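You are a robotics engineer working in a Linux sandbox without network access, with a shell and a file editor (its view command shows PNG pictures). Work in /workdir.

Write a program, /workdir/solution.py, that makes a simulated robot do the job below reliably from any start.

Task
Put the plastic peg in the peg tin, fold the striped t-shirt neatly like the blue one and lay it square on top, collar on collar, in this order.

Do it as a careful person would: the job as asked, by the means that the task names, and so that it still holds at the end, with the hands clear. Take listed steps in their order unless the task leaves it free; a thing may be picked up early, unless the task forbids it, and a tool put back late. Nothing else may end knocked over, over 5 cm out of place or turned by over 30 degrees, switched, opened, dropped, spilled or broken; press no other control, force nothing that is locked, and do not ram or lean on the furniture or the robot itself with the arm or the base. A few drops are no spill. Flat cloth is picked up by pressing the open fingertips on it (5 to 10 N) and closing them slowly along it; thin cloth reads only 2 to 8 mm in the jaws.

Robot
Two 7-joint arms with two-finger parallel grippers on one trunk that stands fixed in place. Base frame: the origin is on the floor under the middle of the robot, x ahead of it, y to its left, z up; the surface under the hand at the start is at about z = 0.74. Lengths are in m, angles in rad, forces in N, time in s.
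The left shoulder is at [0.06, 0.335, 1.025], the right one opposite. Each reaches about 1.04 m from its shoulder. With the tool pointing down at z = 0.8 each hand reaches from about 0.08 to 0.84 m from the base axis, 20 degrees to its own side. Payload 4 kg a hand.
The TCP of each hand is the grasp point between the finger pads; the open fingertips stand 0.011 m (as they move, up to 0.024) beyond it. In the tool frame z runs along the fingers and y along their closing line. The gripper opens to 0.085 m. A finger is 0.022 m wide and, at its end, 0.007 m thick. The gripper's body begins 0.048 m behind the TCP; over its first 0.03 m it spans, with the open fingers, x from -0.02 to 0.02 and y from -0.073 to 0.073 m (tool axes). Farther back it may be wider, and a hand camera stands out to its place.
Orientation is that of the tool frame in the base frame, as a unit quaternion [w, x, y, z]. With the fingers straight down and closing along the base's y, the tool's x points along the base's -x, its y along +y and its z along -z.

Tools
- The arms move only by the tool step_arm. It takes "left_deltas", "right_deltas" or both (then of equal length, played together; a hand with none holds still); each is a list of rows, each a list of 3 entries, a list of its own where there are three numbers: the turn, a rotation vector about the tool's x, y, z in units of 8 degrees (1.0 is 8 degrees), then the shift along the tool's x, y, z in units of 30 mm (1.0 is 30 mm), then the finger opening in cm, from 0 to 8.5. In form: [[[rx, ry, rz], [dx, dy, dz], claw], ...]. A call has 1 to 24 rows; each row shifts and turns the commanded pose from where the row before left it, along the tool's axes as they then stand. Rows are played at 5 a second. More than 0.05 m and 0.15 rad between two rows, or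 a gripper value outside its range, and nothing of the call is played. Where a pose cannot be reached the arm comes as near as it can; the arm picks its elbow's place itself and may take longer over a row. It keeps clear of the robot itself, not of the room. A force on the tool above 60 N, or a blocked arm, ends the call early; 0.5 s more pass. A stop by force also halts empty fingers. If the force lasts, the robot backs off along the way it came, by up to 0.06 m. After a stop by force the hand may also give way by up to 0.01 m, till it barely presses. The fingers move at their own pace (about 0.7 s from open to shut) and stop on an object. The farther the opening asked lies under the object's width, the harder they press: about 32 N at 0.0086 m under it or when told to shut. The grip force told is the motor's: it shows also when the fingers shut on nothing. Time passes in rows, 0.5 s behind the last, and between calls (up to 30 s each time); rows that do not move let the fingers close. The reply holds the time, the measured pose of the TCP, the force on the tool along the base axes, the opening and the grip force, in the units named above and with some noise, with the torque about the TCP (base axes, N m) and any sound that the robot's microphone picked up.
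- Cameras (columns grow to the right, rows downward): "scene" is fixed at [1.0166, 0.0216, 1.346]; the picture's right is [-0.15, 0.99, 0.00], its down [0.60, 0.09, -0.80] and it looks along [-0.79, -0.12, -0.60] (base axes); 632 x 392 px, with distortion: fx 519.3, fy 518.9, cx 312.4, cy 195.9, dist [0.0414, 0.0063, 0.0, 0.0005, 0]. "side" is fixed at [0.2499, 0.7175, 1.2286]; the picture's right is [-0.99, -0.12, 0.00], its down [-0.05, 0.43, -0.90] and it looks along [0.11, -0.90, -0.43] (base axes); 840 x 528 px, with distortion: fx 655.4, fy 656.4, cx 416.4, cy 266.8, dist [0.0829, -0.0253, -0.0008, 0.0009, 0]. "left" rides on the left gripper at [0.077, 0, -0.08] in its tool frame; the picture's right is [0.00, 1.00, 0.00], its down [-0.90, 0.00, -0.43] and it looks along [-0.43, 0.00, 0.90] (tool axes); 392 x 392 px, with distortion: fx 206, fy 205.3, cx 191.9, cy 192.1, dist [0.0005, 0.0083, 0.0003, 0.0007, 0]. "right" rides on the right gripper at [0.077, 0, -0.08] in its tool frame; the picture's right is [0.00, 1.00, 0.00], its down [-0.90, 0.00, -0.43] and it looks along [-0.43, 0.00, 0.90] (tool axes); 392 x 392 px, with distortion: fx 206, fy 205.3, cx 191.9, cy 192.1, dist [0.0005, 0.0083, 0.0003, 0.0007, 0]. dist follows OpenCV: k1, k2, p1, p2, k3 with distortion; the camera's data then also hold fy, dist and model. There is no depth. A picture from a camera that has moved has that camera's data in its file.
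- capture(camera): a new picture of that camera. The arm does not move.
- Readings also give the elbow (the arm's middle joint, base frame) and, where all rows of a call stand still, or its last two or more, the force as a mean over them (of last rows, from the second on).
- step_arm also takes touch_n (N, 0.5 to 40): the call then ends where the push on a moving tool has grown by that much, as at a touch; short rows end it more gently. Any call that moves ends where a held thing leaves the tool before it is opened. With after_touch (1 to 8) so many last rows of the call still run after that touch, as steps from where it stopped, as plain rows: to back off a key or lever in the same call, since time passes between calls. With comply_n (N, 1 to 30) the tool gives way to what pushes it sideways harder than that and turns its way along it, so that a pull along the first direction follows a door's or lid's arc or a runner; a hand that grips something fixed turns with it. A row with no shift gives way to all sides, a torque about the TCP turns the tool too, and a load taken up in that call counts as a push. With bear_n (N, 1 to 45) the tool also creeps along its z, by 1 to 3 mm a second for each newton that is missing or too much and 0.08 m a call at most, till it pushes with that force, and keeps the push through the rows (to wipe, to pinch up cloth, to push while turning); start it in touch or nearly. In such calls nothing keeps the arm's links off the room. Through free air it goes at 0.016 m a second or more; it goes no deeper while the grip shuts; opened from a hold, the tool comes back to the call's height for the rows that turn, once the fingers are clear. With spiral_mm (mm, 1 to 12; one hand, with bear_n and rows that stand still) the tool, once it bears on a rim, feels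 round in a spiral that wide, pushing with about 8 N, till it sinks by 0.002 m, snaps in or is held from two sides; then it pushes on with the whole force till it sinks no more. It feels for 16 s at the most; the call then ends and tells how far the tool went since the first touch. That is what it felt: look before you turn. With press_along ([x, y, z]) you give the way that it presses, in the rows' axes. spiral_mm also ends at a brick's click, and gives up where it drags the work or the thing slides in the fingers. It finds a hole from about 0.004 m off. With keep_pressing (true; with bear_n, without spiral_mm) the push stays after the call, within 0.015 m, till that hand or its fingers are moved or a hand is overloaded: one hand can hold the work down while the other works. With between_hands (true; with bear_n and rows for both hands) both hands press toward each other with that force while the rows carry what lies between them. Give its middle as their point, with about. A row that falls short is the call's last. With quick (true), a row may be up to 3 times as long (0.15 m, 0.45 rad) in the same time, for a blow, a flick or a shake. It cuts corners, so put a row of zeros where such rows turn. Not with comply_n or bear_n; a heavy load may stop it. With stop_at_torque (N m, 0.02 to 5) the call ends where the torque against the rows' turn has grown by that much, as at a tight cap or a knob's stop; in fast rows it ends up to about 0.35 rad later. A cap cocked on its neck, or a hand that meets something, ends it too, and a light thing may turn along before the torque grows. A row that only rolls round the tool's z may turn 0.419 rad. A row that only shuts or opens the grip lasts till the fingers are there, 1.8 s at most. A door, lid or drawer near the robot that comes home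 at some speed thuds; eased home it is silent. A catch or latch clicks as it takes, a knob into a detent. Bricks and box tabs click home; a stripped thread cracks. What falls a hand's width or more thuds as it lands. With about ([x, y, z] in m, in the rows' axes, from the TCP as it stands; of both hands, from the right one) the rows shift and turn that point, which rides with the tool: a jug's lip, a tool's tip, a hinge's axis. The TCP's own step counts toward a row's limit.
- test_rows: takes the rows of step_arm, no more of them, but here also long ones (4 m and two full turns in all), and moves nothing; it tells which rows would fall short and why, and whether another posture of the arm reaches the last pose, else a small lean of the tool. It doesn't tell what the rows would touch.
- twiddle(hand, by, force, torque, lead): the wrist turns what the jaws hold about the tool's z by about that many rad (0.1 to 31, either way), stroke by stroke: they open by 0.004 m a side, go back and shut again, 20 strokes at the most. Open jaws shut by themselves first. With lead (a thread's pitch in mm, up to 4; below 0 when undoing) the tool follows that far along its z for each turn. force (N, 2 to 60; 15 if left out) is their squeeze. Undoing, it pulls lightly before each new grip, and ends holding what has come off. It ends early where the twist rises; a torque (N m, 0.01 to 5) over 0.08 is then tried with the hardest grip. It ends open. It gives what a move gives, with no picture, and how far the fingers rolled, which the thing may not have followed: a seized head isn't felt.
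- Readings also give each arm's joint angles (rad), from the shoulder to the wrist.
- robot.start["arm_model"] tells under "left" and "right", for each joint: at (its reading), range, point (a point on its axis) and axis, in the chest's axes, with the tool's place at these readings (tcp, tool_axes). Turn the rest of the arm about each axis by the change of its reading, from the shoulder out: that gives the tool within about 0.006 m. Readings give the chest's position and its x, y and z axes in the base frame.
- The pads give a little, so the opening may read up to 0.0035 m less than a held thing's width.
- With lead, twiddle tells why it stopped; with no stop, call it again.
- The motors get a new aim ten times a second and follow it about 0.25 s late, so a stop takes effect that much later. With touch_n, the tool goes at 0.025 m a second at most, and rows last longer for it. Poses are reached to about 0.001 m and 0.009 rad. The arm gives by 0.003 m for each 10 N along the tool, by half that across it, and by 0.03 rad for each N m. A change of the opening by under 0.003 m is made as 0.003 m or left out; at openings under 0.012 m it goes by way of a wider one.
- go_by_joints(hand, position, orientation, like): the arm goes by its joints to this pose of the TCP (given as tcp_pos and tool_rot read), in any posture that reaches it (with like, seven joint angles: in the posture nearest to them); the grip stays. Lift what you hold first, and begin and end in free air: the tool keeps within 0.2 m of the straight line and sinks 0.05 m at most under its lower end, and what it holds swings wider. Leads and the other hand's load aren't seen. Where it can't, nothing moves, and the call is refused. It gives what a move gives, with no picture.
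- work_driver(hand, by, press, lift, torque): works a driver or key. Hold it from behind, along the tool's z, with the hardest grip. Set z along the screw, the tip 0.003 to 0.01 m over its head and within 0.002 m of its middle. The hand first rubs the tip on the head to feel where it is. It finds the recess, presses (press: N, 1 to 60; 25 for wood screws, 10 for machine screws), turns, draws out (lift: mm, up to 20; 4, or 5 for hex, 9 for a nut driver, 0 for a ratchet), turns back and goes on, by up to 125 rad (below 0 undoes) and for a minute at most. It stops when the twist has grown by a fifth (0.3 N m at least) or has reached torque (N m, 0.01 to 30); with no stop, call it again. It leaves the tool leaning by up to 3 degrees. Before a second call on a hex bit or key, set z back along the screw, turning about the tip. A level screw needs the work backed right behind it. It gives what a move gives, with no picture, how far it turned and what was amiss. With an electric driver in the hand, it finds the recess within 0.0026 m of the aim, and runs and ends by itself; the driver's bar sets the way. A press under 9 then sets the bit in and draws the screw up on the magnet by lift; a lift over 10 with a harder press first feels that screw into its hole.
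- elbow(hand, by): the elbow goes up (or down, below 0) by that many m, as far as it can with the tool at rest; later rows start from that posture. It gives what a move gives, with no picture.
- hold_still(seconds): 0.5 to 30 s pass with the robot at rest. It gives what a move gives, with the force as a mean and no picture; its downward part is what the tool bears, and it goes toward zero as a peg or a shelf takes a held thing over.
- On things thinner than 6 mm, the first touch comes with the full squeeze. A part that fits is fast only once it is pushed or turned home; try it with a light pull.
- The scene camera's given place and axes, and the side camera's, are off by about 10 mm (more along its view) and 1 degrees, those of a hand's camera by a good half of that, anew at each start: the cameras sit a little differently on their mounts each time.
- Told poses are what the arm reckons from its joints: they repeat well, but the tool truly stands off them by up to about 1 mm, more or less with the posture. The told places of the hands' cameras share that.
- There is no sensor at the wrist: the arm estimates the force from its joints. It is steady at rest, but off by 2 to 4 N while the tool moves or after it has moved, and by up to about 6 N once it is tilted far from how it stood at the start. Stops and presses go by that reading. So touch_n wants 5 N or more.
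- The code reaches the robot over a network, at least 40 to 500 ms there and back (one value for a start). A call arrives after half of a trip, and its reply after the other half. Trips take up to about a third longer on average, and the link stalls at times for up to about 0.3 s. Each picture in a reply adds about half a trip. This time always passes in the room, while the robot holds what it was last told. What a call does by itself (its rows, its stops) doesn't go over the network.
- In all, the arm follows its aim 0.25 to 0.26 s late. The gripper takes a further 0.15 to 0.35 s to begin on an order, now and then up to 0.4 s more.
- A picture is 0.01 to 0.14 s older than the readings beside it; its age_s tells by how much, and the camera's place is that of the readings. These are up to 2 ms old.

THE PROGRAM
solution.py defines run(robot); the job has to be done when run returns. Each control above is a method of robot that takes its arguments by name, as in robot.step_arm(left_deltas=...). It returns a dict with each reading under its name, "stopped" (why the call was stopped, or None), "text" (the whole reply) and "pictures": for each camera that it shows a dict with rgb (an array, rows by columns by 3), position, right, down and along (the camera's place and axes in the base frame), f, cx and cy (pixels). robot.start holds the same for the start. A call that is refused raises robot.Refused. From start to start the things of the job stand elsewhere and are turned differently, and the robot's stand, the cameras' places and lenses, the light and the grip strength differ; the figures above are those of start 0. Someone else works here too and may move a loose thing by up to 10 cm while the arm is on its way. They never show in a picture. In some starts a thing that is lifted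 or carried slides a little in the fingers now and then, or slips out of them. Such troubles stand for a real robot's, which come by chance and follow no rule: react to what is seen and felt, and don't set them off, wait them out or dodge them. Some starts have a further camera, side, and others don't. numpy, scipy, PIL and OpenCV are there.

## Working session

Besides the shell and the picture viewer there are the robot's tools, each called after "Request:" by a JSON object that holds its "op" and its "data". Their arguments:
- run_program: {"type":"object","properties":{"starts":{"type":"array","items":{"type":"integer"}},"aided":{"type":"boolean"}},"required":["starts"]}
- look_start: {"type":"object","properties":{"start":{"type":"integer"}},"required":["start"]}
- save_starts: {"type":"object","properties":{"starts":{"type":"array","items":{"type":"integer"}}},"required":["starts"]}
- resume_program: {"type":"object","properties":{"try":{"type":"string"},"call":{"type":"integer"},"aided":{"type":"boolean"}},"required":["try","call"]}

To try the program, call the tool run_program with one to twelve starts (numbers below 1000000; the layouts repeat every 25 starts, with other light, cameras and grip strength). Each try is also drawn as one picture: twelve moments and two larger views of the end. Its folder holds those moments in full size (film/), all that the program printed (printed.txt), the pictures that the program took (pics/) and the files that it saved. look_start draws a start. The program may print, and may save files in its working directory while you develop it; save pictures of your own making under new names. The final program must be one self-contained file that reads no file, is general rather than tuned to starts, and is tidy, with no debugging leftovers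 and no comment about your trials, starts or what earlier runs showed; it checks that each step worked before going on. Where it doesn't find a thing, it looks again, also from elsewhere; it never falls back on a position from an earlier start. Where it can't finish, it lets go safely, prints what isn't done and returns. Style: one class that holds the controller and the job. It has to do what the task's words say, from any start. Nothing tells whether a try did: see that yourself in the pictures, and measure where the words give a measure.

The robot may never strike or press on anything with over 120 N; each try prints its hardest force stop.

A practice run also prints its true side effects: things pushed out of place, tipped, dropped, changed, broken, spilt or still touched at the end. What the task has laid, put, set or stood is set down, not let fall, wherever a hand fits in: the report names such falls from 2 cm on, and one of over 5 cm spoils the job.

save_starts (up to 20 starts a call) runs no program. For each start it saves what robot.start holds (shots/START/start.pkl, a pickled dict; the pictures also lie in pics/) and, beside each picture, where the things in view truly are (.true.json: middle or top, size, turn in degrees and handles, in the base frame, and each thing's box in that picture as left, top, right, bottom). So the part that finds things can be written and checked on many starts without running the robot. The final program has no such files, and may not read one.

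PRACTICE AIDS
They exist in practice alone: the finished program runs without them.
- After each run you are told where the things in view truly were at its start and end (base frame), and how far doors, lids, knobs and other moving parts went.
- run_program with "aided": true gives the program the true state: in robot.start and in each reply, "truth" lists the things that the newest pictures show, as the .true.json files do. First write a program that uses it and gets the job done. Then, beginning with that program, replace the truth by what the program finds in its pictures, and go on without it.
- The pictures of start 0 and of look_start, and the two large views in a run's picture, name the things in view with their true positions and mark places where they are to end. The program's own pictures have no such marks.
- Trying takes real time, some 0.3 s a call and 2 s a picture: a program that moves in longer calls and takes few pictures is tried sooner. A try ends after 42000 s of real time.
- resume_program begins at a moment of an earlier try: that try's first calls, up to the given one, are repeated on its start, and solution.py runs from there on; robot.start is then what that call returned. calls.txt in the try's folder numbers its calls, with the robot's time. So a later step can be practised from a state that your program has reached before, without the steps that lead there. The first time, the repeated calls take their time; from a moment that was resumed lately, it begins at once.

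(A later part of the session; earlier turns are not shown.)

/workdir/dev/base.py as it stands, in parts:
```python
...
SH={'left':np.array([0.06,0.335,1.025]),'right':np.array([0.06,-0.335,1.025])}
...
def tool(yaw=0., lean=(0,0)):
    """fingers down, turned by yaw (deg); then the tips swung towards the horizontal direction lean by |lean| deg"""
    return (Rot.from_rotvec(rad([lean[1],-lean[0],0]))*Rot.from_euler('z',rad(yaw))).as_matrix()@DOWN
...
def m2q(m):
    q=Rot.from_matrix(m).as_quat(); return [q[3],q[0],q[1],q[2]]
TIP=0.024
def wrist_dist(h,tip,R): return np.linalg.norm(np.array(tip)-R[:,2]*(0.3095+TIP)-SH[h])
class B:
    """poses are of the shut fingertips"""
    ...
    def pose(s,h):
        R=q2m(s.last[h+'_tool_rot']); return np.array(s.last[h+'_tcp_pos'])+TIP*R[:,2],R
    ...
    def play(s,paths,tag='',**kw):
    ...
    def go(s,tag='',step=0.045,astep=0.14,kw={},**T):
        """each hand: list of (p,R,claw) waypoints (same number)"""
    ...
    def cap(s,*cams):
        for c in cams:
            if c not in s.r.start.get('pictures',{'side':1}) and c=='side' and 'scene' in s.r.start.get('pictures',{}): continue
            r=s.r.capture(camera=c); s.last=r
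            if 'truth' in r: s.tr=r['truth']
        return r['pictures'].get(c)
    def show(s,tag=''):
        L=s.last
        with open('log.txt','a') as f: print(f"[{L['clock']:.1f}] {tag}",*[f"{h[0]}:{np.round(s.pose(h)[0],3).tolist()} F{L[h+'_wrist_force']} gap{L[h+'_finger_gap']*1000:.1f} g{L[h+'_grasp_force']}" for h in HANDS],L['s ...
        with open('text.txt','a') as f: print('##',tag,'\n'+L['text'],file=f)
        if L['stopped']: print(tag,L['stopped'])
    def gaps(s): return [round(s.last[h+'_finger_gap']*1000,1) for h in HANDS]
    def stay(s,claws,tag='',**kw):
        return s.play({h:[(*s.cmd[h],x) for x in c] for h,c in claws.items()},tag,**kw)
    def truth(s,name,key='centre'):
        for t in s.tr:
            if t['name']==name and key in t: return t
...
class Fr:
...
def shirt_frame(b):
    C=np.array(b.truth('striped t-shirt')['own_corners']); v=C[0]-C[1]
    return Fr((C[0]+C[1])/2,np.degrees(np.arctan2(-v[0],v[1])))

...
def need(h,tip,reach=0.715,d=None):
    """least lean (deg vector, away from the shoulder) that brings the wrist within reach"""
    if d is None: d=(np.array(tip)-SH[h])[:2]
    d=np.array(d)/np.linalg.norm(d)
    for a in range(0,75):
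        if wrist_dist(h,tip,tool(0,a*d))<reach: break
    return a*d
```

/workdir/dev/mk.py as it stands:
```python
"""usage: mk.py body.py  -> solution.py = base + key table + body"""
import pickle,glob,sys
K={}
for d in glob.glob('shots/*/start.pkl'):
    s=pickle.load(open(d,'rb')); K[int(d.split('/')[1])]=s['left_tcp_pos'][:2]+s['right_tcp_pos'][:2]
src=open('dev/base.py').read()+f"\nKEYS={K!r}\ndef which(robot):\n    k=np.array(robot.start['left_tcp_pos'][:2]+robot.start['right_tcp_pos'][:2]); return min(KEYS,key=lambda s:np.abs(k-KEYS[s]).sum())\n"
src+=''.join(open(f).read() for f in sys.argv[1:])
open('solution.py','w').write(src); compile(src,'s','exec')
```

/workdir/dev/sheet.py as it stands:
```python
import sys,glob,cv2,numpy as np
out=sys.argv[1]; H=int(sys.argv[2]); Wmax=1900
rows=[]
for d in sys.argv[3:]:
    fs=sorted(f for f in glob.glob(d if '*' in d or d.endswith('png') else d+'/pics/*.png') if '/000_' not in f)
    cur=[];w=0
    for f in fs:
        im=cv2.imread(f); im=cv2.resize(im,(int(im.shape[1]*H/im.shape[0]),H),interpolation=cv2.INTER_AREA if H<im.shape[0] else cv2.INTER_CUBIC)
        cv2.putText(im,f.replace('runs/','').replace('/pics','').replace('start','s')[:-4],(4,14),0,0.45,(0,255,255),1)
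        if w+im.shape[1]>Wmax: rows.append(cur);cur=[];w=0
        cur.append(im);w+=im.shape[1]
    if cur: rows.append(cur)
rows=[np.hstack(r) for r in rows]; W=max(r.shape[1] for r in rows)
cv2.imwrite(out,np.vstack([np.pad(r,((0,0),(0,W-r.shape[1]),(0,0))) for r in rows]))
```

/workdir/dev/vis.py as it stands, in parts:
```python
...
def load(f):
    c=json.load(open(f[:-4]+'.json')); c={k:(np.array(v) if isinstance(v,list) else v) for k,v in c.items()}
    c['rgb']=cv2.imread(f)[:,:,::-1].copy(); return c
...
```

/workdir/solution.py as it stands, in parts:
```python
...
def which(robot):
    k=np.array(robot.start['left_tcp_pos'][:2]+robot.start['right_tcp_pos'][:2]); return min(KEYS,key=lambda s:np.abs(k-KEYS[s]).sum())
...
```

View /workdir/start0/pics/000_scene.png

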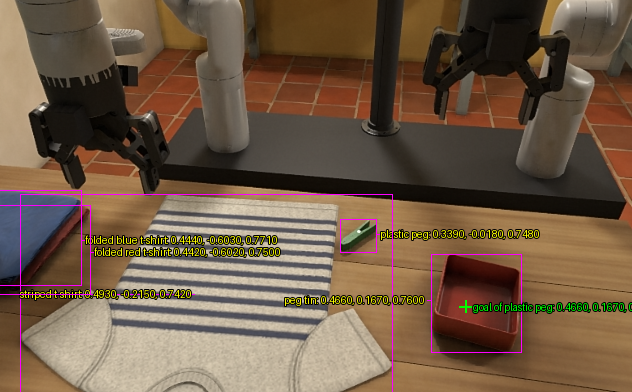

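```bash
cd /workdir; sed -n 1,26p runs/007_start3/text.txt | cut -c1-500; grep -v "^left\|^right\|^clock\|^chest" runs/007_start14/text.txt | head -12 | cut -c1-400; grep -v "^left\|^right\|^clock\|^chest" runs/007_start28/text.txt | head -6 | cut -c1-400; python - <<'E'
import pickle
s=pickle.load(open('shots/0/start.pkl','rb'))
for j in s['arm_model']['right'].items() if isinstance(s['arm_model']['right'],dict) else s['arm_model']['right']: print(j)
E
```

```text
## to 
clock: 2.9
left_tcp_pos: [0.3638, 0.2021, 0.9143]
left_tool_rot: [0.002, -0.492, 0.871, 0.0]
left_wrist_force: [1.3, 0.2, -0.5]
left_ft_torque: [-0.11, 0.26, -0.08]
left_finger_gap: 0.0303
left_grasp_force: 0.1
left_joint angles: [1.176, 1.421, 2.255, 2.101, -1.047, 2.049, -3.06]
left_elbow: [0.2349, -0.0489, 1.0829]
left hand out of reach, approached as far as the arm can: row 8 (row 8: joint 6, 7 at its end (1 is at the shoulder); short by 0.022 m and 0.07 rad)
right_tcp_pos: [0.3746, -0.186, 0.8733]
right_tool_rot: [0.001, 0.492, 0.871, 0.0]
right_wrist_force: [1.6, -0.2, -0.2]
right_ft_torque: [0.1, 0.05, -0.08]
right_finger_gap: 0.0303
right_grasp_force: 0.1
right_joint angles: [0.127, 0.374, -0.384, 2.079, 0.211, 0.726, 1.468]
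right_elbow: [0.2109, -0.3171, 1.4169]
left joints allow a turn about the tool's z of: [6.283, 0.0]
right joints allow a turn about the tool's z of: [5.934, -2.793]
chest position: [0.0, 0.0, 1.0247]
chest axes: [[1.0, 0.0, 0.0], [0.0, 1.0, 0.0], [0.0, 0.0, 1.0]]
## press 
clock: 3.9
left_tcp_pos: [0.364, 0.2024, 0.909]
## to 
## press 
## close 
## lift 
## down 
## to 
## press 
## close 
## lift 
## down 
## to 
## press 
## to 
## press 
## close 
## lift 
## down 
## to 
('at', [-0.514, 0.70092, -1.05104, 1.41075, 0.60615, 1.37619, 2.59251])
('range', [[-3.05433, 3.05433], [-2.19911, 2.19911], [-3.05433, 3.05433], [0.03491, 2.53073], [-3.05433, 3.05433], [-2.04204, 2.04204], [-3.05433, 3.05433]])
('point', [[0.06, -0.33, -0.1284], [0.0574, -0.3347, 0.0], [0.1724, -0.4069, 0.1608], [0.2884, -0.4688, 0.3251], [0.4607, -0.3574, 0.2882], [0.5493, -0.3031, 0.2676], [0.549, -0.3029, 0.1001]])
('axis', [[0.0, 0.0, 1.0], [0.4917, 0.8708, 0.0], [-0.5616, 0.3171, -0.7642], [-0.3334, 0.7587, 0.5597], [-0.8371, -0.5114, 0.1945], [-0.5211, 0.8535, 0.0011], [0.0015, -0.0004, 1.0]])
('slides', [False, False, False, False, False, False, False])
('tcp', [0.5488, -0.3028, -0.0419])
('tool_axes', [[-1.0, 0.001, 0.0015], [0.001, 1.0, 0.0004], [-0.0015, 0.0004, -1.0]])
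```

```bash
cd /workdir; python dev/sheet.py /tmp/a.png 310 runs/007_start39 runs/007_start11 runs/007_start36 runs/007_start14; ls runs/007_start39 runs/007_start39/film
```

```text
runs/007_start39:
calls.txt
film
film.png
log.txt
pics
printed.txt
solution.py
text.txt

runs/007_start39/film:
00_0s.png
01_0s.png
02_8s.png
03_8s.png
04_15s.png
05_15s.png
06_20s.png
07_20s.png
08_27s.png
09_27s.png
10_29s.png
11_29s.png
```

View /tmp/a.png

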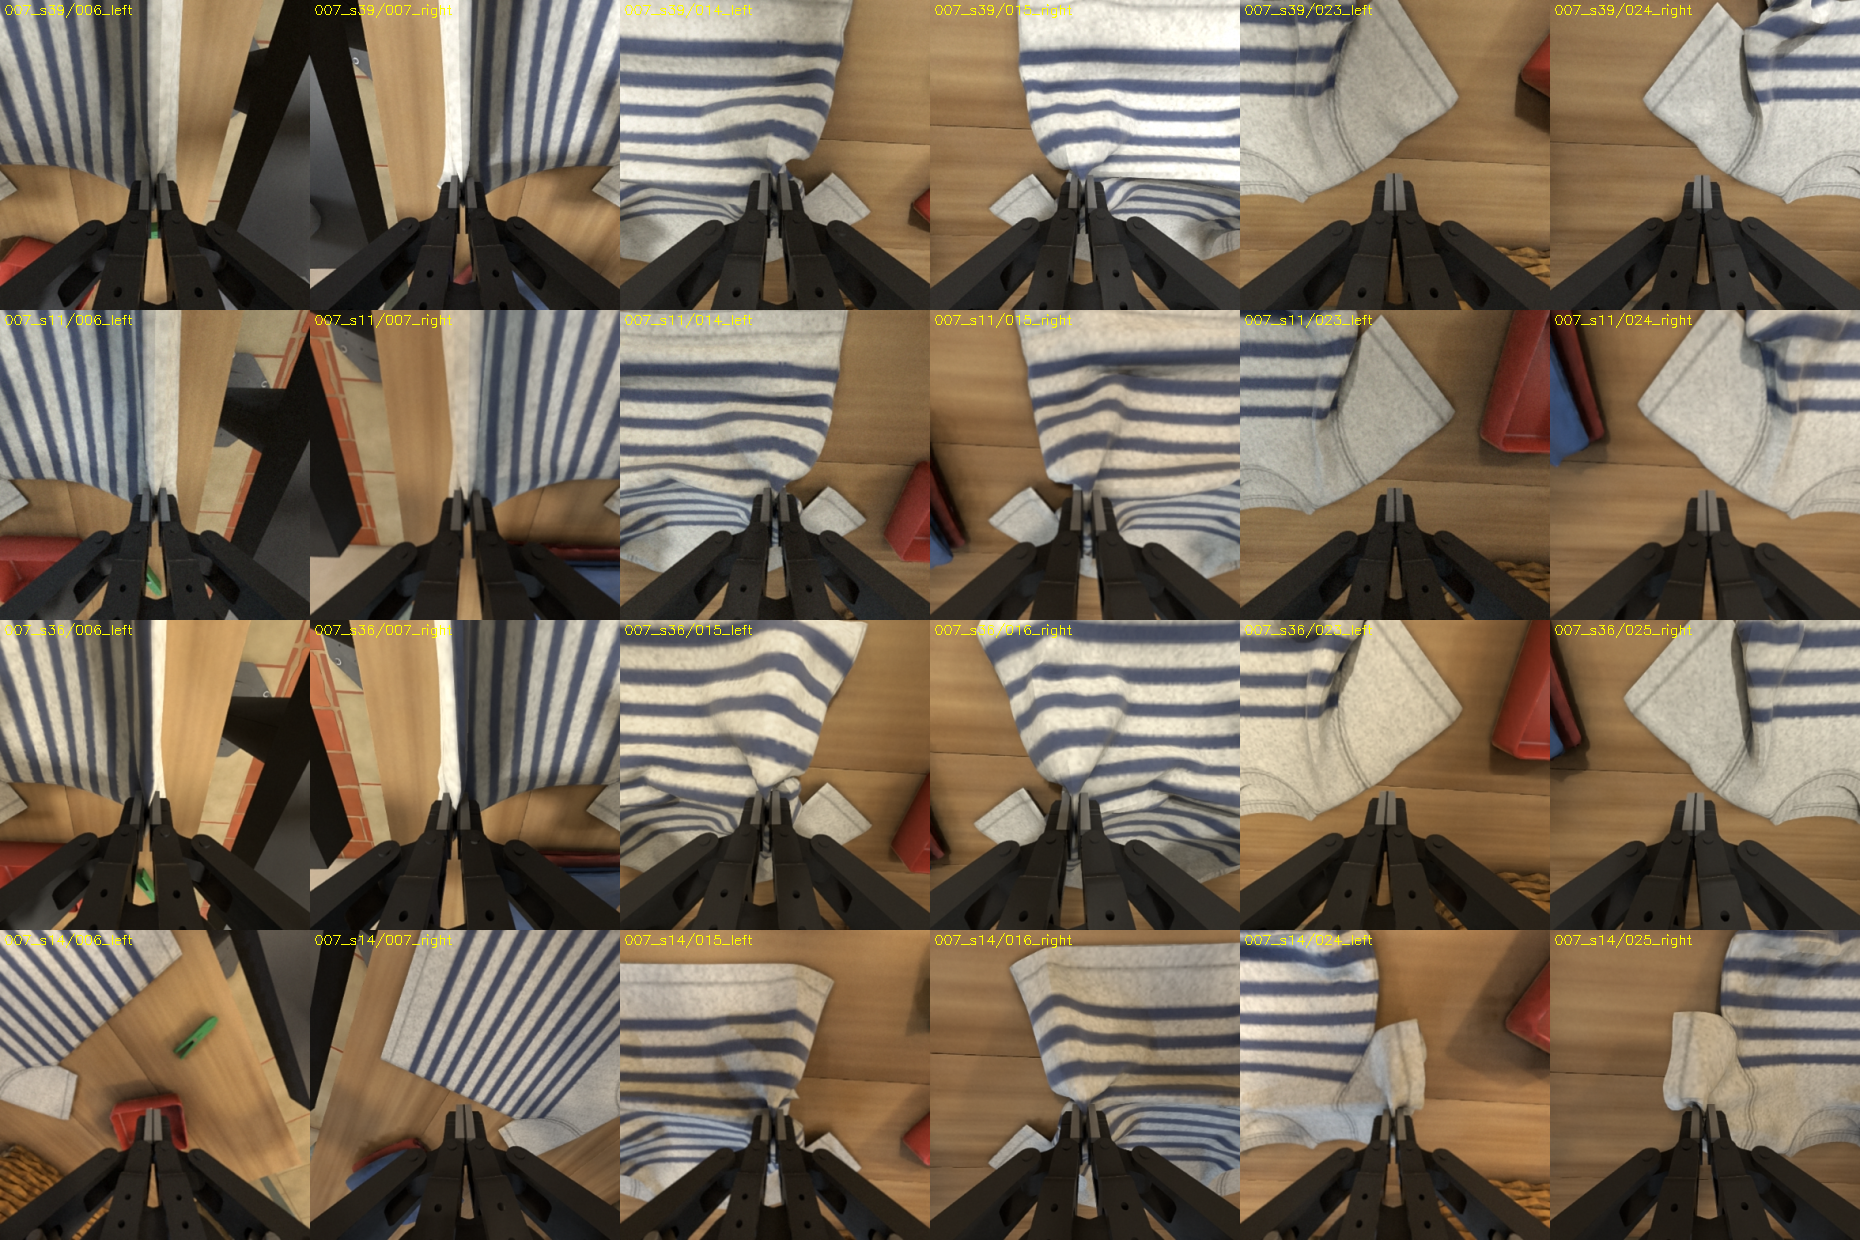

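```bash
cd /workdir; python - <<'E'
import pickle,numpy as np
s=pickle.load(open('shots/0/start.pkl','rb'))
for j in s['arm_model']['left'].items(): print(j)
for n in range(0,40,1):
    s=pickle.load(open(f'shots/{n}/start.pkl','rb'))
    print(n,np.round(s['left_tcp_pos'],2),np.round(s['left_joint angles'],1),np.round(s['right_tcp_pos'],2),np.round(s['right_joint angles'],1),list(s['pictures']).count('side'))
E
grep "left_joint\|^## " runs/007_start39/text.txt | head -30
```

```text
('at', [0.06981, 0.3653, -0.6079, 1.4556, 0.20944, 1.38544, 2.45638])
('range', [[-3.05433, 3.05433], [-2.19911, 2.19911], [-3.05433, 3.05433], [0.03491, 2.53073], [-3.05433, 3.05433], [-2.04204, 2.04204], [-3.05433, 3.05433]])
('point', [[0.06, 0.33, -0.1284], [0.0604, 0.3354, 0.0], [0.1358, 0.3365, 0.1965], [0.207, 0.3263, 0.3943], [0.3619, 0.1916, 0.3573], [0.4424, 0.1256, 0.3378], [0.4424, 0.1255, 0.1703]])
('axis', [[0.0, 0.0, -1.0], [0.0697, 0.9976, 0.0], [0.3564, -0.0249, 0.934], [0.5894, 0.7816, -0.2041], [0.7611, -0.622, -0.1839], [0.6328, 0.7743, 0.0003], [0.0005, -0.0001, -1.0]])
('slides', [False, False, False, False, False, False, False])
('tcp', [0.4425, 0.1255, 0.0283])
('tool_axes', [[-1.0, 0.0001, -0.0005], [0.0001, 1.0, -0.0001], [0.0005, -0.0001, -1.0]])
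0 [0.44 0.13 1.05] [ 0.1  0.4 -0.6  1.5  0.2  1.4  2.5] [ 0.55 -0.3   0.98] [-0.5  0.7 -1.1  1.4  0.6  1.4  2.6] 1
1 [0.44 0.13 1.08] [ 0.1  0.3 -0.5  1.4  0.2  1.5  2.5] [ 0.48 -0.25  1.  ] [-0.4  0.5 -0.9  1.6  0.4  1.3  2.6] 1
2 [0.43 0.33 1.08] [-0.9  0.5 -1.5  1.5  0.5  1.6  2.6] [ 0.51 -0.18  1.02] [-0.2  0.5 -0.8  1.4  0.4  1.4  2.5] 1
3 [0.5  0.43 1.08] [ 0.2  0.4  0.6  1.4 -0.2  1.5 -2.7] [ 0.53 -0.12  0.98] [ 0.1  0.6 -0.6  1.3  0.4  1.3  2.4] 1
4 [0.49 0.24 1.04] [-0.5  0.6 -1.2  1.5  0.6  1.5  2.4] [ 0.51 -0.19  1.01] [-0.2  0.6 -0.9  1.4  0.4  1.4  2.5] 1
5 [0.5  0.22 1.04] [-0.2  0.4 -0.7  1.4  0.3  1.4  2.6] [ 0.46 -0.28  1.03] [-0.7  0.7 -1.5  1.6  0.7  1.5  2.4] 1
6 [0.52 0.16 0.99] [ 0.   0.5 -0.5  1.4  0.3  1.3  2.6] [ 0.45 -0.3   1.08] [-0.8  0.6 -1.5  1.5  0.6  1.6  2.5] 1
7 [0.44 0.31 1.06] [-0.9  0.7 -1.6  1.6  0.7  1.6  2.4] [ 0.54 -0.09  0.98] [ 0.2  0.6 -0.4  1.3  0.3  1.3  2.5] 1
8 [0.54 0.26 0.97] [-0.4  0.7 -1.   1.4  0.6  1.3  2.5] [ 0.48 -0.25  1.06] [-0.6  0.6 -1.3  1.5  0.6  1.5  2.4] 1
9 [0.52 0.16 1.02] [-0.   0.5 -0.6  1.4  0.3  1.3  2.6] [ 0.51 -0.2   1.03] [-0.2  0.5 -0.9  1.4  0.4  1.4  2.5] 1
10 [0.51 0.19 1.02] [-0.2  0.5 -0.8  1.4  0.4  1.4  2.5] [ 0.54 -0.31  1.  ] [-0.6  0.7 -1.1  1.4  0.6  1.4  2.6] 1
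11 [0.48 0.26 1.06] [-0.4  0.4 -0.9  1.5  0.3  1.4  2.7] [ 0.43 -0.15  1.06] [-0.1  0.3 -0.7  1.5  0.2  1.4  2.5] 1
12 [0.52 0.16 1.01] [-0.   0.5 -0.7  1.4  0.3  1.3  2.5] [ 0.49 -0.23  1.06] [-0.4  0.5 -1.1  1.4  0.5  1.5  2.5] 1
13 [0.51 0.19 0.97] [-0.2  0.6 -0.8  1.5  0.4  1.2  2.5] [ 0.44 -0.14  1.08] [-0.   0.3 -0.7  1.4  0.2  1.4  2.5] 1
14 [0.49 0.38 1.  ] [ 0.7  0.6  1.3  1.6 -0.6  1.4 -2.4] [ 0.54 -0.09  0.98] [ 0.2  0.6 -0.6  1.3  0.3  1.3  2.4] 1
15 [0.51 0.19 0.99] [-0.1  0.5 -0.6  1.5  0.3  1.2  2.6] [ 0.52 -0.34  1.01] [-0.7  0.7 -1.2  1.5  0.6  1.4  2.6] 1
16 [0.52 0.14 1.02] [-0.   0.6 -0.7  1.3  0.4  1.4  2.5] [ 0.54 -0.36  1.03] [ 0.5  0.5  1.   1.4 -0.4  1.4 -2.7] 1
17 [0.5 0.2 1. ] [-0.1  0.5 -0.7  1.5  0.3  1.3  2.6] [ 0.42 -0.18  1.08] [-0.2  0.3 -0.8  1.5  0.2  1.4  2.5] 1
18 [0.51 0.2  1.03] [-0.1  0.5 -0.7  1.4  0.3  1.4  2.6] [ 0.42 -0.19  1.08] [-0.3  0.3 -0.8  1.5  0.2  1.4  2.6] 1
19 [0.52 0.26 1.02] [-0.5  0.7 -1.3  1.4  0.7  1.5  2.4] [ 0.49 -0.23  0.98] [-0.4  0.6 -1.   1.6  0.5  1.3  2.5] 1
20 [0.53 0.12 0.99] [ 0.1  0.6 -0.6  1.3  0.3  1.3  2.5] [ 0.53 -0.34  1.01] [-0.7  0.7 -1.2  1.4  0.6  1.4  2.6] 1
21 [0.49 0.24 1.07] [-0.1  0.4 -0.5  1.4  0.2  1.4  2.8] [ 0.51 -0.17  1.04] [-0.1  0.5 -0.8  1.3  0.4  1.4  2.5] 1
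22 [0.44 0.12 1.07] [ 0.1  0.4 -0.6  1.4  0.2  1.4  2.5] [ 0.49 -0.23  1.  ] [-0.4  0.5 -1.   1.5  0.5  1.3  2.5] 1
23 [0.56 0.32 0.99] [-0.5  0.8 -1.2  1.3  0.7  1.5  2.6] [ 0.54 -0.24  0.99] [-0.4  0.7 -1.1  1.4  0.6  1.4  2.5] 1
24 [0.47 0.27 1.03] [-0.6  0.5 -1.2  1.6  0.5  1.4  2.5] [ 0.51 -0.19  0.99] [-0.2  0.6 -0.8  1.5  0.4  1.3  2.5] 1
25 [0.52 0.15 1.01] [ 0.1  0.5 -0.5  1.3  0.2  1.3  2.6] [ 0.52 -0.27  1.  ] [-0.5  0.6 -1.   1.5  0.5  1.3  2.6] 1
26 [0.53 0.11 0.98] [ 0.1  0.6 -0.5  1.3  0.3  1.3  2.5] [ 0.48 -0.34  1.04] [-0.8  0.6 -1.3  1.5  0.6  1.4  2.6] 1
27 [0.49 0.32 1.07] [-0.7  0.6 -1.3  1.4  0.6  1.6  2.6] [ 0.44 -0.12  1.06] [ 0.1  0.4 -0.6  1.4  0.2  1.4  2.4] 1
28 [0.44 0.42 1.07] [ 0.2  0.2  0.5  1.6 -0.1  1.4 -2.8] [ 0.46 -0.07  0.97] [ 0.3  0.5 -0.4  1.5  0.2  1.2  2.4] 1
29 [0.49 0.23 0.98] [-0.5  0.7 -1.3  1.6  0.7  1.4  2.3] [ 0.49 -0.23  0.98] [-0.4  0.6 -1.   1.6  0.5  1.3  2.5] 1
30 [0.52 0.16 0.99] [-0.1  0.6 -0.7  1.4  0.4  1.3  2.5] [ 0.49 -0.24  1.05] [-0.5  0.6 -1.2  1.4  0.5  1.5  2.5] 1
31 [0.53 0.14 0.98] [ 0.   0.6 -0.6  1.4  0.3  1.3  2.5] [ 0.55 -0.35  0.99] [ 0.5  0.6  0.9  1.4 -0.5  1.3 -2.7] 1
32 [0.51 0.37 0.99] [ 0.5  0.5  0.9  1.6 -0.4  1.3 -2.7] [ 0.53 -0.11  1.  ] [ 0.2  0.6 -0.5  1.3  0.3  1.4  2.5] 1
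33 [0.52 0.17 1.01] [-0.   0.5 -0.6  1.4  0.3  1.3  2.6] [ 0.55 -0.31  0.99] [-0.5  0.7 -1.1  1.4  0.6  1.4  2.6] 1
34 [0.42 0.18 1.06] [-0.   0.3 -0.6  1.6  0.1  1.4  2.6] [ 0.51 -0.2   1.01] [-0.2  0.5 -0.9  1.4  0.4  1.4  2.5] 1
35 [0.49 0.23 0.98] [-0.5  0.7 -1.3  1.6  0.7  1.4  2.3] [ 0.49 -0.23  1.01] [-0.4  0.6 -1.1  1.5  0.5  1.4  2.4] 1
36 [0.56 0.29 0.98] [-0.5  0.8 -1.2  1.4  0.7  1.4  2.5] [ 0.53 -0.13  1.01] [ 0.   0.6 -0.7  1.3  0.4  1.4  2.5] 1
37 [0.52 0.16 1.03] [-0.   0.5 -0.6  1.3  0.3  1.4  2.6] [ 0.5  -0.21  1.01] [-0.3  0.5 -1.   1.5  0.5  1.4  2.5] 1
38 [0.42 0.18 1.08] [-0.1  0.2 -0.6  1.5  0.1  1.4  2.6] [ 0.43 -0.17  1.06] [-0.1  0.3 -0.8  1.5  0.2  1.4  2.5] 1
39 [0.53 0.33 0.98] [-0.6  0.7 -1.1  1.5  0.6  1.3  2.7] [ 0.53 -0.14  1.03] [ 0.   0.6 -0.7  1.3  0.4  1.4  2.5] 1
## to 
left_joint angles: [0.817, 0.602, -0.031, 2.166, 0.047, 0.379, 0.63]
## press 
left_joint angles: [0.815, 0.616, -0.031, 2.169, 0.049, 0.36, 0.632]
## close 
left_joint angles: [0.815, 0.609, -0.033, 2.176, 0.051, 0.349, 0.63]
## lift 
left_joint angles: [0.794, 0.438, -0.059, 2.124, 0.044, 0.574, 0.637]
## down 
left_joint angles: [0.792, 0.51, -0.061, 2.14, 0.058, 0.494, 0.621]
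## to 
left_joint angles: [0.37, 0.764, -0.449, 1.866, 0.538, 0.632, 1.937]
## press 
left_joint angles: [0.375, 0.77, -0.443, 1.869, 0.543, 0.621, 1.932]
## close 
left_joint angles: [0.41, 0.792, -0.452, 1.813, 0.532, 0.651, 1.913]
## lift 
left_joint angles: [0.356, 0.679, -0.538, 1.768, 0.459, 0.82, 1.974]
## down 
left_joint angles: [0.368, 0.726, -0.52, 1.789, 0.497, 0.757, 1.943]
## to 
left_joint angles: [0.093, 0.916, -0.497, 1.51, 0.529, 0.852, 2.314]
## press 
left_joint angles: [0.096, 0.923, -0.492, 1.515, 0.534, 0.84, 2.309]
## close 
left_joint angles: [0.14, 0.937, -0.494, 1.473, 0.529, 0.866, 2.283]
## lift 
left_joint angles: [0.113, 0.838, -0.548, 1.428, 0.478, 1.009, 2.323]
```

```bash
cd /workdir
cat > dev/e4.py <<'E'
LIKE=[0.3,0.6,0,1.5,0,1.0,0]
def ext(c): return 0.024-0.013*(c/8.5)**2.5
def lowest(R,c): return min((R@[a,k*(c/200+0.007),ext(c)-TIP])[2] for a in(-0.011,0.011) for k in(-1,1))
def byj(b,h,p,R):
    b.last=b.r.go_by_joints(hand=h,position=(np.array(p)-TIP*R[:,2]).tolist(),orientation=m2q(R),like=LIKE); b.cmd[h]=b.pose(h); b.show('byj')
def d2(a): return np.array([np.cos(rad(a)),np.sin(rad(a))])
def pinch_tool(h,p,yaw):
    for off in (0,-10,-20,-30):
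        l=need(h,p,d=d2(yaw+off))
        if np.linalg.norm(l)<=32: break
    return tool(yaw+off+180,l)
def free_tool(h,p,yaw,lean=(0,0)):
    lean=np.array(lean,float); d=(np.array(p)-SH[h])[:2]; d/=np.linalg.norm(d)
    for a in range(0,90):
        R=tool(yaw,lean+a*d)
        if wrist_dist(h,p,R)<0.715: break
    return R
def pinch3(b,op,drift,force=7,dstep=0.4):
    t0=b.last['clock']; H=list(drift)
    b.stay({h:[op]*3 for h in H},'press',bear_n=force); f=[b.last[h+'_wrist_force'][2] for h in H]
    cl=list(np.arange(op-dstep,0.69,-dstep))+[0,0]
    b.play({h:[(b.cmd[h][0]+drift[h]*(op-c)/200,b.cmd[h][1],c) for c in cl] for h in H},'close',bear_n=force)
    print(f"pinch t {b.last['clock']-t0:.1f} f{f} gap {b.gaps()}",end='; ')
def look(b,x,y,left=True):
    T=dict(right=[(b.cmd['right'][0]+[0,0,0.08],),((x-0.05,y,1.06),tool(180,(14,0)),8.5)])
    if left: T['left']=[(b.cmd['left'][0]+[0,0,0.08],),((x,y+0.30,0.98),free_tool('left',(x,y+0.30,0.98),180))]
    b.go('look',**T); b.cap('right','scene')
    t=b.truth('striped t-shirt'); print('open',t['lies_open'],'top',t['top_z'])
def release(b,out,lean,op,sweep,z=0.010):
    """out: {hand: unit vector}; the ridge is pushed over that way"""
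    P={}
    for h,o in out.items():
        p,R=b.cmd[h]; up=np.array([0,0,1.])
        def at(w,c,dz=0):
            q=p+o*w; q[2]=TZ+z+dz+max(0,-lowest(R,c)-0.004); return (q,R,c)
        P[h]=[at(0.005,2.0),at(0.008,2.6),at(0.008,2.6),at(0.008,2.6)]
        P[h]+=[at(0.008+sweep*k/3,2.6) for k in(1,2,3)] if sweep else []
        P[h]+=[at(0.015+sweep,2.6,0.02),at(0.02+sweep,2.6,0.05)]
    b.play(P,'release')
def tuck(b,F,s,shift,op,lean,sweep,half=0.095,H=0.165,uA=0.026,uB=0.392):
    U={'right':uA,'left':uB}; V=s*np.array([*F.v,0]); Ud=np.array([*F.u,0]); T={}
    for h,u in U.items():
        p=F(u,s*half); R=pinch_tool(h,p,F.yaw); p[2]-=lowest(R,op)
        T[h]=[(p+[0,0,0.07],R,op),(p+[0,0,0.004],)]
    b.go('to',**T)
    pinch3(b,op,{h:-V for h in U})
    e=op/200; D=H+(0.035 if shift>0.04 else 0)
    def W(h,w,z,l):
        p=F(U[h],s*(half-e+w),z); return (p,free_tool(h,p,F.yaw+180,-l*V[:2]))
    b.go('lift',step=0.035,**{h:[W(h,(shift-D)*0.25,H*0.25,0),W(h,shift-D,H,0),W(h,shift-D,H+0.001,0),W(h,shift-D,H,0)] for h in U})
    print('up',b.gaps(),end='; '); b.cap('scene')
    b.go('lay',step=0.028,**{h:[W(h,shift-D*0.6,H*0.6,lean*0.5),W(h,shift-D*0.1,H*0.1+0.003,lean),W(h,shift,0.012,lean)] for h in U})
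    b.cap('right')
    release(b,{h:V for h in U},lean,op,sweep)
def refit(b,F0,t0):
    t=b.truth('striped t-shirt'); A=np.array([t0['own_corners'][1],t0['own_corners'][2],t0['neck']])[:,:2]; C=np.array([t['own_corners'][1],t['own_corners'][2],t['neck']])[:,:2]
    a=(A-A.mean(0))@[1,1j]; c=(C-C.mean(0))@[1,1j]; r=np.sum(c*a.conj()); r/=abs(r)
    o=((F0.o-A.mean(0))@[1,1j])*r; print('moved',(C-A).round(3).tolist())
    return Fr(C.mean(0)+[o.real,o.imag],F0.yaw+np.degrees(np.angle(r)))
def half(b,F,op,lean,sweep,uH=0.215,pv=0.07,H=0.235,D=0.30):
    S={'left':1,'right':-1}; Ud=np.array([*F.u,0]); T={}
    for h,s in S.items():
        p=F(uH,s*pv); R=tool(F.yaw+180+s*90); p[2]+=0.004
        T[h]=[(p+[0,s*0.03,0.09],R,op),(p+[0,0,0.004],)]
    b.go('to',**T)
    pinch3(b,op,{h:Ud for h in S})
    def W(h,u,z,l):
        p=F(u,S[h]*pv,z); return (p,free_tool(h,p,F.yaw+180+S[h]*90,l*F.u))
    uT=0.42
    b.go('lift',step=0.04,**{h:[W(h,uH+0.06,0.05,0),W(h,uT,H,15),W(h,uT,H+0.001,15),W(h,uT,H,15)] for h in S})
    print('up',b.gaps(),end='; '); b.cap('scene')
    b.go('lay',step=0.03,**{h:[W(h,uT-D*0.5,H*0.5,lean),W(h,uT-D*0.92,H*0.1+0.008,lean),W(h,uT-D,0.02,lean)] for h in S})
    release(b,{h:-Ud for h in S},lean,op,sweep,z=0.018)
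    return F(uT-D+0.09,0)
def run(robot):
    b=B(robot); F=shirt_frame(b); n=which(robot); t0=b.truth('striped t-shirt')
    op,lean,sweep={14:(3.5,30,0.0),11:(3.5,0,0.03),24:(3,20,0.03),16:(4,20,0.03),0:(4.5,10,0.0)}[n]; print(op,lean,sweep)
    tin=b.truth('peg tin')['centre']; c=F(0.22,0)
    shift=float(np.clip(min(tin[1]-0.12,0.07)-(c[1]+0.095),0,0.19)); print('shift',round(shift,3))
    byj(b,'left',(c[0]+0.08,c[1]+0.3,0.98),tool(180)); byj(b,'right',(c[0]-0.08,c[1]-0.05,0.98),tool(180))
    tuck(b,F,1,shift,op,lean,sweep)
    look(b,c[0],c[1]+shift); F=refit(b,F,t0)
    tuck(b,F,-1,0,op,lean,sweep)
    look(b,c[0],c[1]+shift)
    c=half(b,F,op+0.5,25,sweep)
    look(b,c[0],c[1])
E
python dev/mk.py dev/e4.py
```

```text
(no output)
```

Request:
{"op": "run_program", "data": {"starts": [14,11,24,16], "aided": true}}

```text
start 14: the program ran to its end; ended at 81 s after 34 calls; force stops 0; side effects: none; picture: runs/008_start14/film.png
truly, at the start (base frame, m): plastic peg middle [0.29, 0.195, 0.748], turned 13.0 degrees; peg tin top [0.443, 0.296, 0.744], turned -112.0 degrees; striped t-shirt middle [0.493, -0.065, 0.742], its own corners (two of the hem, then the upper outer ends) [[0.253, 0.089, 0.742], [0.271, -0.243, 0.742], [0.621, -0.311, 0.743], [0.595, 0.193, 0.743]], the middle of its top edge [0.696, -0.054, 0.742], 100% lying open; peg tin middle [0.443, 0.296, 0.76], turned -112.0 degrees; washing basket middle [0.82, 0.36, 0.81], turned -90.0 degrees
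truly, at the end (base frame, m): plastic peg middle [0.29, 0.195, 0.748], turned 13.0 degrees; peg tin top [0.443, 0.296, 0.744], turned -112.0 degrees; striped t-shirt middle [0.464, -0.025, 0.752], its own corners (two of the hem, then the upper outer ends) [[0.563, 0.046, 0.745], [0.561, -0.116, 0.747], [0.513, 0.01, 0.76], [0.517, -0.043, 0.745]], the middle of its top edge [0.576, -0.011, 0.742], 31% lying open; peg tin middle [0.443, 0.296, 0.76], turned -112.0 degrees; washing basket middle [0.82, 0.36, 0.81], turned -90.0 degrees
3.5 30 0.0
shift 0.04
pinch t 4.0 f[7.4, 7.6] gap [4.8, 3.6]; up [4.4, 3.6]; open 0.8 top 0.759
moved [[0.002, 0.038], [0.004, 0.043], [-0.003, 0.044]]
pinch t 3.9 f[6.2, 5.9] gap [4.8, 3.6];    short lift left 0.0081 0.009
up [3.2, 3.6]; open 0.54 top 0.762
pinch t 4.1 f[6.9, 4.5] gap [4.8, 8.0]; up [4.4, 8.0]; open 0.31 top 0.773

start 11: the program ran to its end; ended at 87 s after 34 calls; force stops 0; side effects: none; picture: runs/008_start11/film.png
truly, at the start (base frame, m): plastic peg middle [0.329, 0.226, 0.748], turned -62.0 degrees; peg tin top [0.5, 0.19, 0.744], turned -90.0 degrees; striped t-shirt middle [0.531, -0.131, 0.742], its own corners (two of the hem, then the upper outer ends) [[0.291, 0.023, 0.742], [0.309, -0.31, 0.742], [0.659, -0.377, 0.743], [0.632, 0.127, 0.743]], the middle of its top edge [0.734, -0.12, 0.742], 100% lying open; peg tin middle [0.5, 0.19, 0.76], turned -90.0 degrees
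truly, at the end (base frame, m): plastic peg middle [0.329, 0.226, 0.748], turned -62.0 degrees; peg tin top [0.5, 0.19, 0.744], turned -90.0 degrees; striped t-shirt middle [0.499, -0.023, 0.752], its own corners (two of the hem, then the upper outer ends) [[0.598, 0.036, 0.746], [0.589, -0.109, 0.748], [0.553, 0.004, 0.751], [0.547, -0.045, 0.745]], the middle of its top edge [0.614, -0.02, 0.742], 30% lying open; peg tin middle [0.5, 0.19, 0.76], turned -90.0 degrees; washing basket middle [0.87, 0.311, 0.81], turned -90.0 degrees
3.5 0 0.03
shift 0.107
pinch t 4.2 f[6.3, 5.7] gap [3.7, 4.1]; up [3.7, 4.1]; open 0.8 top 0.76
moved [[-0.004, 0.111], [-0.002, 0.112], [-0.007, 0.112]]
pinch t 4.0 f[6.2, 5.0] gap [4.1, 4.1]; up [4.1, 4.1];    short release right 0.0298 0.002
   short release left 0.042 0.003
open 0.54 top 0.761
pinch t 4.2 f[6.3, 3.2] gap [6.8, 6.8]; up [6.5, 6.5]; open 0.3 top 0.773

start 24: the program ran to its end; ended at 79 s after 34 calls; force stops 0; side effects: wa basket was pushed out of place; picture: runs/008_start24/film.png
truly, at the start (base frame, m): plastic peg middle [0.458, 0.184, 0.748], turned -48.0 degrees; peg tin top [0.596, 0.189, 0.744], turned -98.0 degrees; striped t-shirt middle [0.593, -0.165, 0.742], its own corners (two of the hem, then the upper outer ends) [[0.353, -0.011, 0.742], [0.371, -0.343, 0.742], [0.721, -0.411, 0.743], [0.695, 0.093, 0.743]], the middle of its top edge [0.796, -0.154, 0.742], 100% lying open; peg tin middle [0.596, 0.189, 0.76], turned -98.0 degrees; folded blue t-shirt middle [0.592, -0.569, 0.771], turned -87.0 degrees; folded red t-shirt middle [0.592, -0.565, 0.75], turned -90.0 degrees
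truly, at the end (base frame, m): plastic peg middle [0.458, 0.184, 0.748], turned -48.0 degrees; peg tin top [0.596, 0.189, 0.744], turned -98.0 degrees; striped t-shirt middle [0.555, -0.029, 0.752], its own corners (two of the hem, then the upper outer ends) [[0.644, 0.054, 0.749], [0.66, -0.091, 0.747], [0.603, 0.013, 0.758], [0.602, -0.041, 0.745]], the middle of its top edge [0.669, -0.019, 0.742], 31% lying open; peg tin middle [0.596, 0.189, 0.76], turned -98.0 degrees; washing basket middle [0.924, 0.344, 0.81], turned -97.0 degrees
3 20 0.03
shift 0.139
pinch t 3.4 f[5.0, 4.9] gap [3.2, 4.4];    short lift left 0.0088 0.011
up [3.2, 4.4]; open 0.8 top 0.762
moved [[-0.006, 0.135], [-0.004, 0.14], [-0.01, 0.14]]
pinch t 3.4 f[9.3, 4.1] gap [3.6, 3.6]; up [3.2, 3.6];    short release left 0.0309 0.013
   short look right 0.2682 0.437
   short look left 0.4664 0.458
open 0.55 top 0.765
pinch t 3.8 f[5.3, 6.0] gap [6.8, 6.4]; up [6.4, 6.4]; open 0.31 top 0.779

start 16: the program crashed; ended at 0 s after 1 calls; force stops 0; side effects: none; picture: runs/008_start16/film.png
truly, at the start (base frame, m): plastic peg middle [0.442, -0.018, 0.748], turned 30.0 degrees; peg tin top [0.664, 0.144, 0.744], turned -88.0 degrees; striped t-shirt middle [0.643, -0.215, 0.742], its own corners (two of the hem, then the upper outer ends) [[0.403, -0.061, 0.742], [0.42, -0.393, 0.742], [0.771, -0.461, 0.743], [0.745, 0.043, 0.743]], the middle of its top edge [0.846, -0.204, 0.742], 100% lying open; peg tin middle [0.664, 0.144, 0.76], turned -88.0 degrees; folded blue t-shirt middle [0.619, -0.599, 0.771], turned -95.0 degrees; folded red t-shirt middle [0.617, -0.601, 0.75], turned -97.0 degrees
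truly, at the end (base frame, m): plastic peg middle [0.442, -0.018, 0.748], turned 30.0 degrees; peg tin top [0.664, 0.144, 0.744], turned -88.0 degrees; striped t-shirt middle [0.643, -0.215, 0.742], its own corners (two of the hem, then the upper outer ends) [[0.403, -0.061, 0.742], [0.42, -0.393, 0.742], [0.771, -0.461, 0.743], [0.745, 0.043, 0.743]], the middle of its top edge [0.846, -0.204, 0.742], 100% lying open; peg tin middle [0.664, 0.144, 0.76], turned -88.0 degrees; folded blue t-shirt middle [0.619, -0.599, 0.771], turned -95.0 degrees; folded red t-shirt middle [0.617, -0.601, 0.75], turned -97.0 degrees
4 20 0.03
shift 0.145
Traceback (most recent call last):
  File "solution.py", line 187, in run
    byj(b,'left',(c[0]+0.08,c[1]+0.3,0.98),tool(180)); byj(b,'right',(c[0]-0.08,c[1]-0.05,0.98),tool(180))
    ~~~^^^^^^^^^^^^^^^^^^^^^^^^^^^^^^^^^^^^^^^^^^^^^^
  File "solution.py", line 112, in byj
    b.last=b.r.go_by_joints(hand=h,position=(np.array(p)-TIP*R[:,2]).tolist(),orientation=m2q(R),like=LIKE); b.cmd[h]=b.pose(h); b.show('byj')
           ~~~~~~~~~~~~~~~~^^^^^^^^^^^^^^^^^^^^^^^^^^^^^^^^^^^^^^^^^^^^^^^^^^^^^^^^^^^^^^^^^^^^^^^^^^^^^^^^
Refused: it found no way there; nothing moved
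```

```bash
cd /workdir; python dev/sheet.py /tmp/a.png 290 runs/008_start14 runs/008_start11 runs/008_start24
```

```text
(no output)
```

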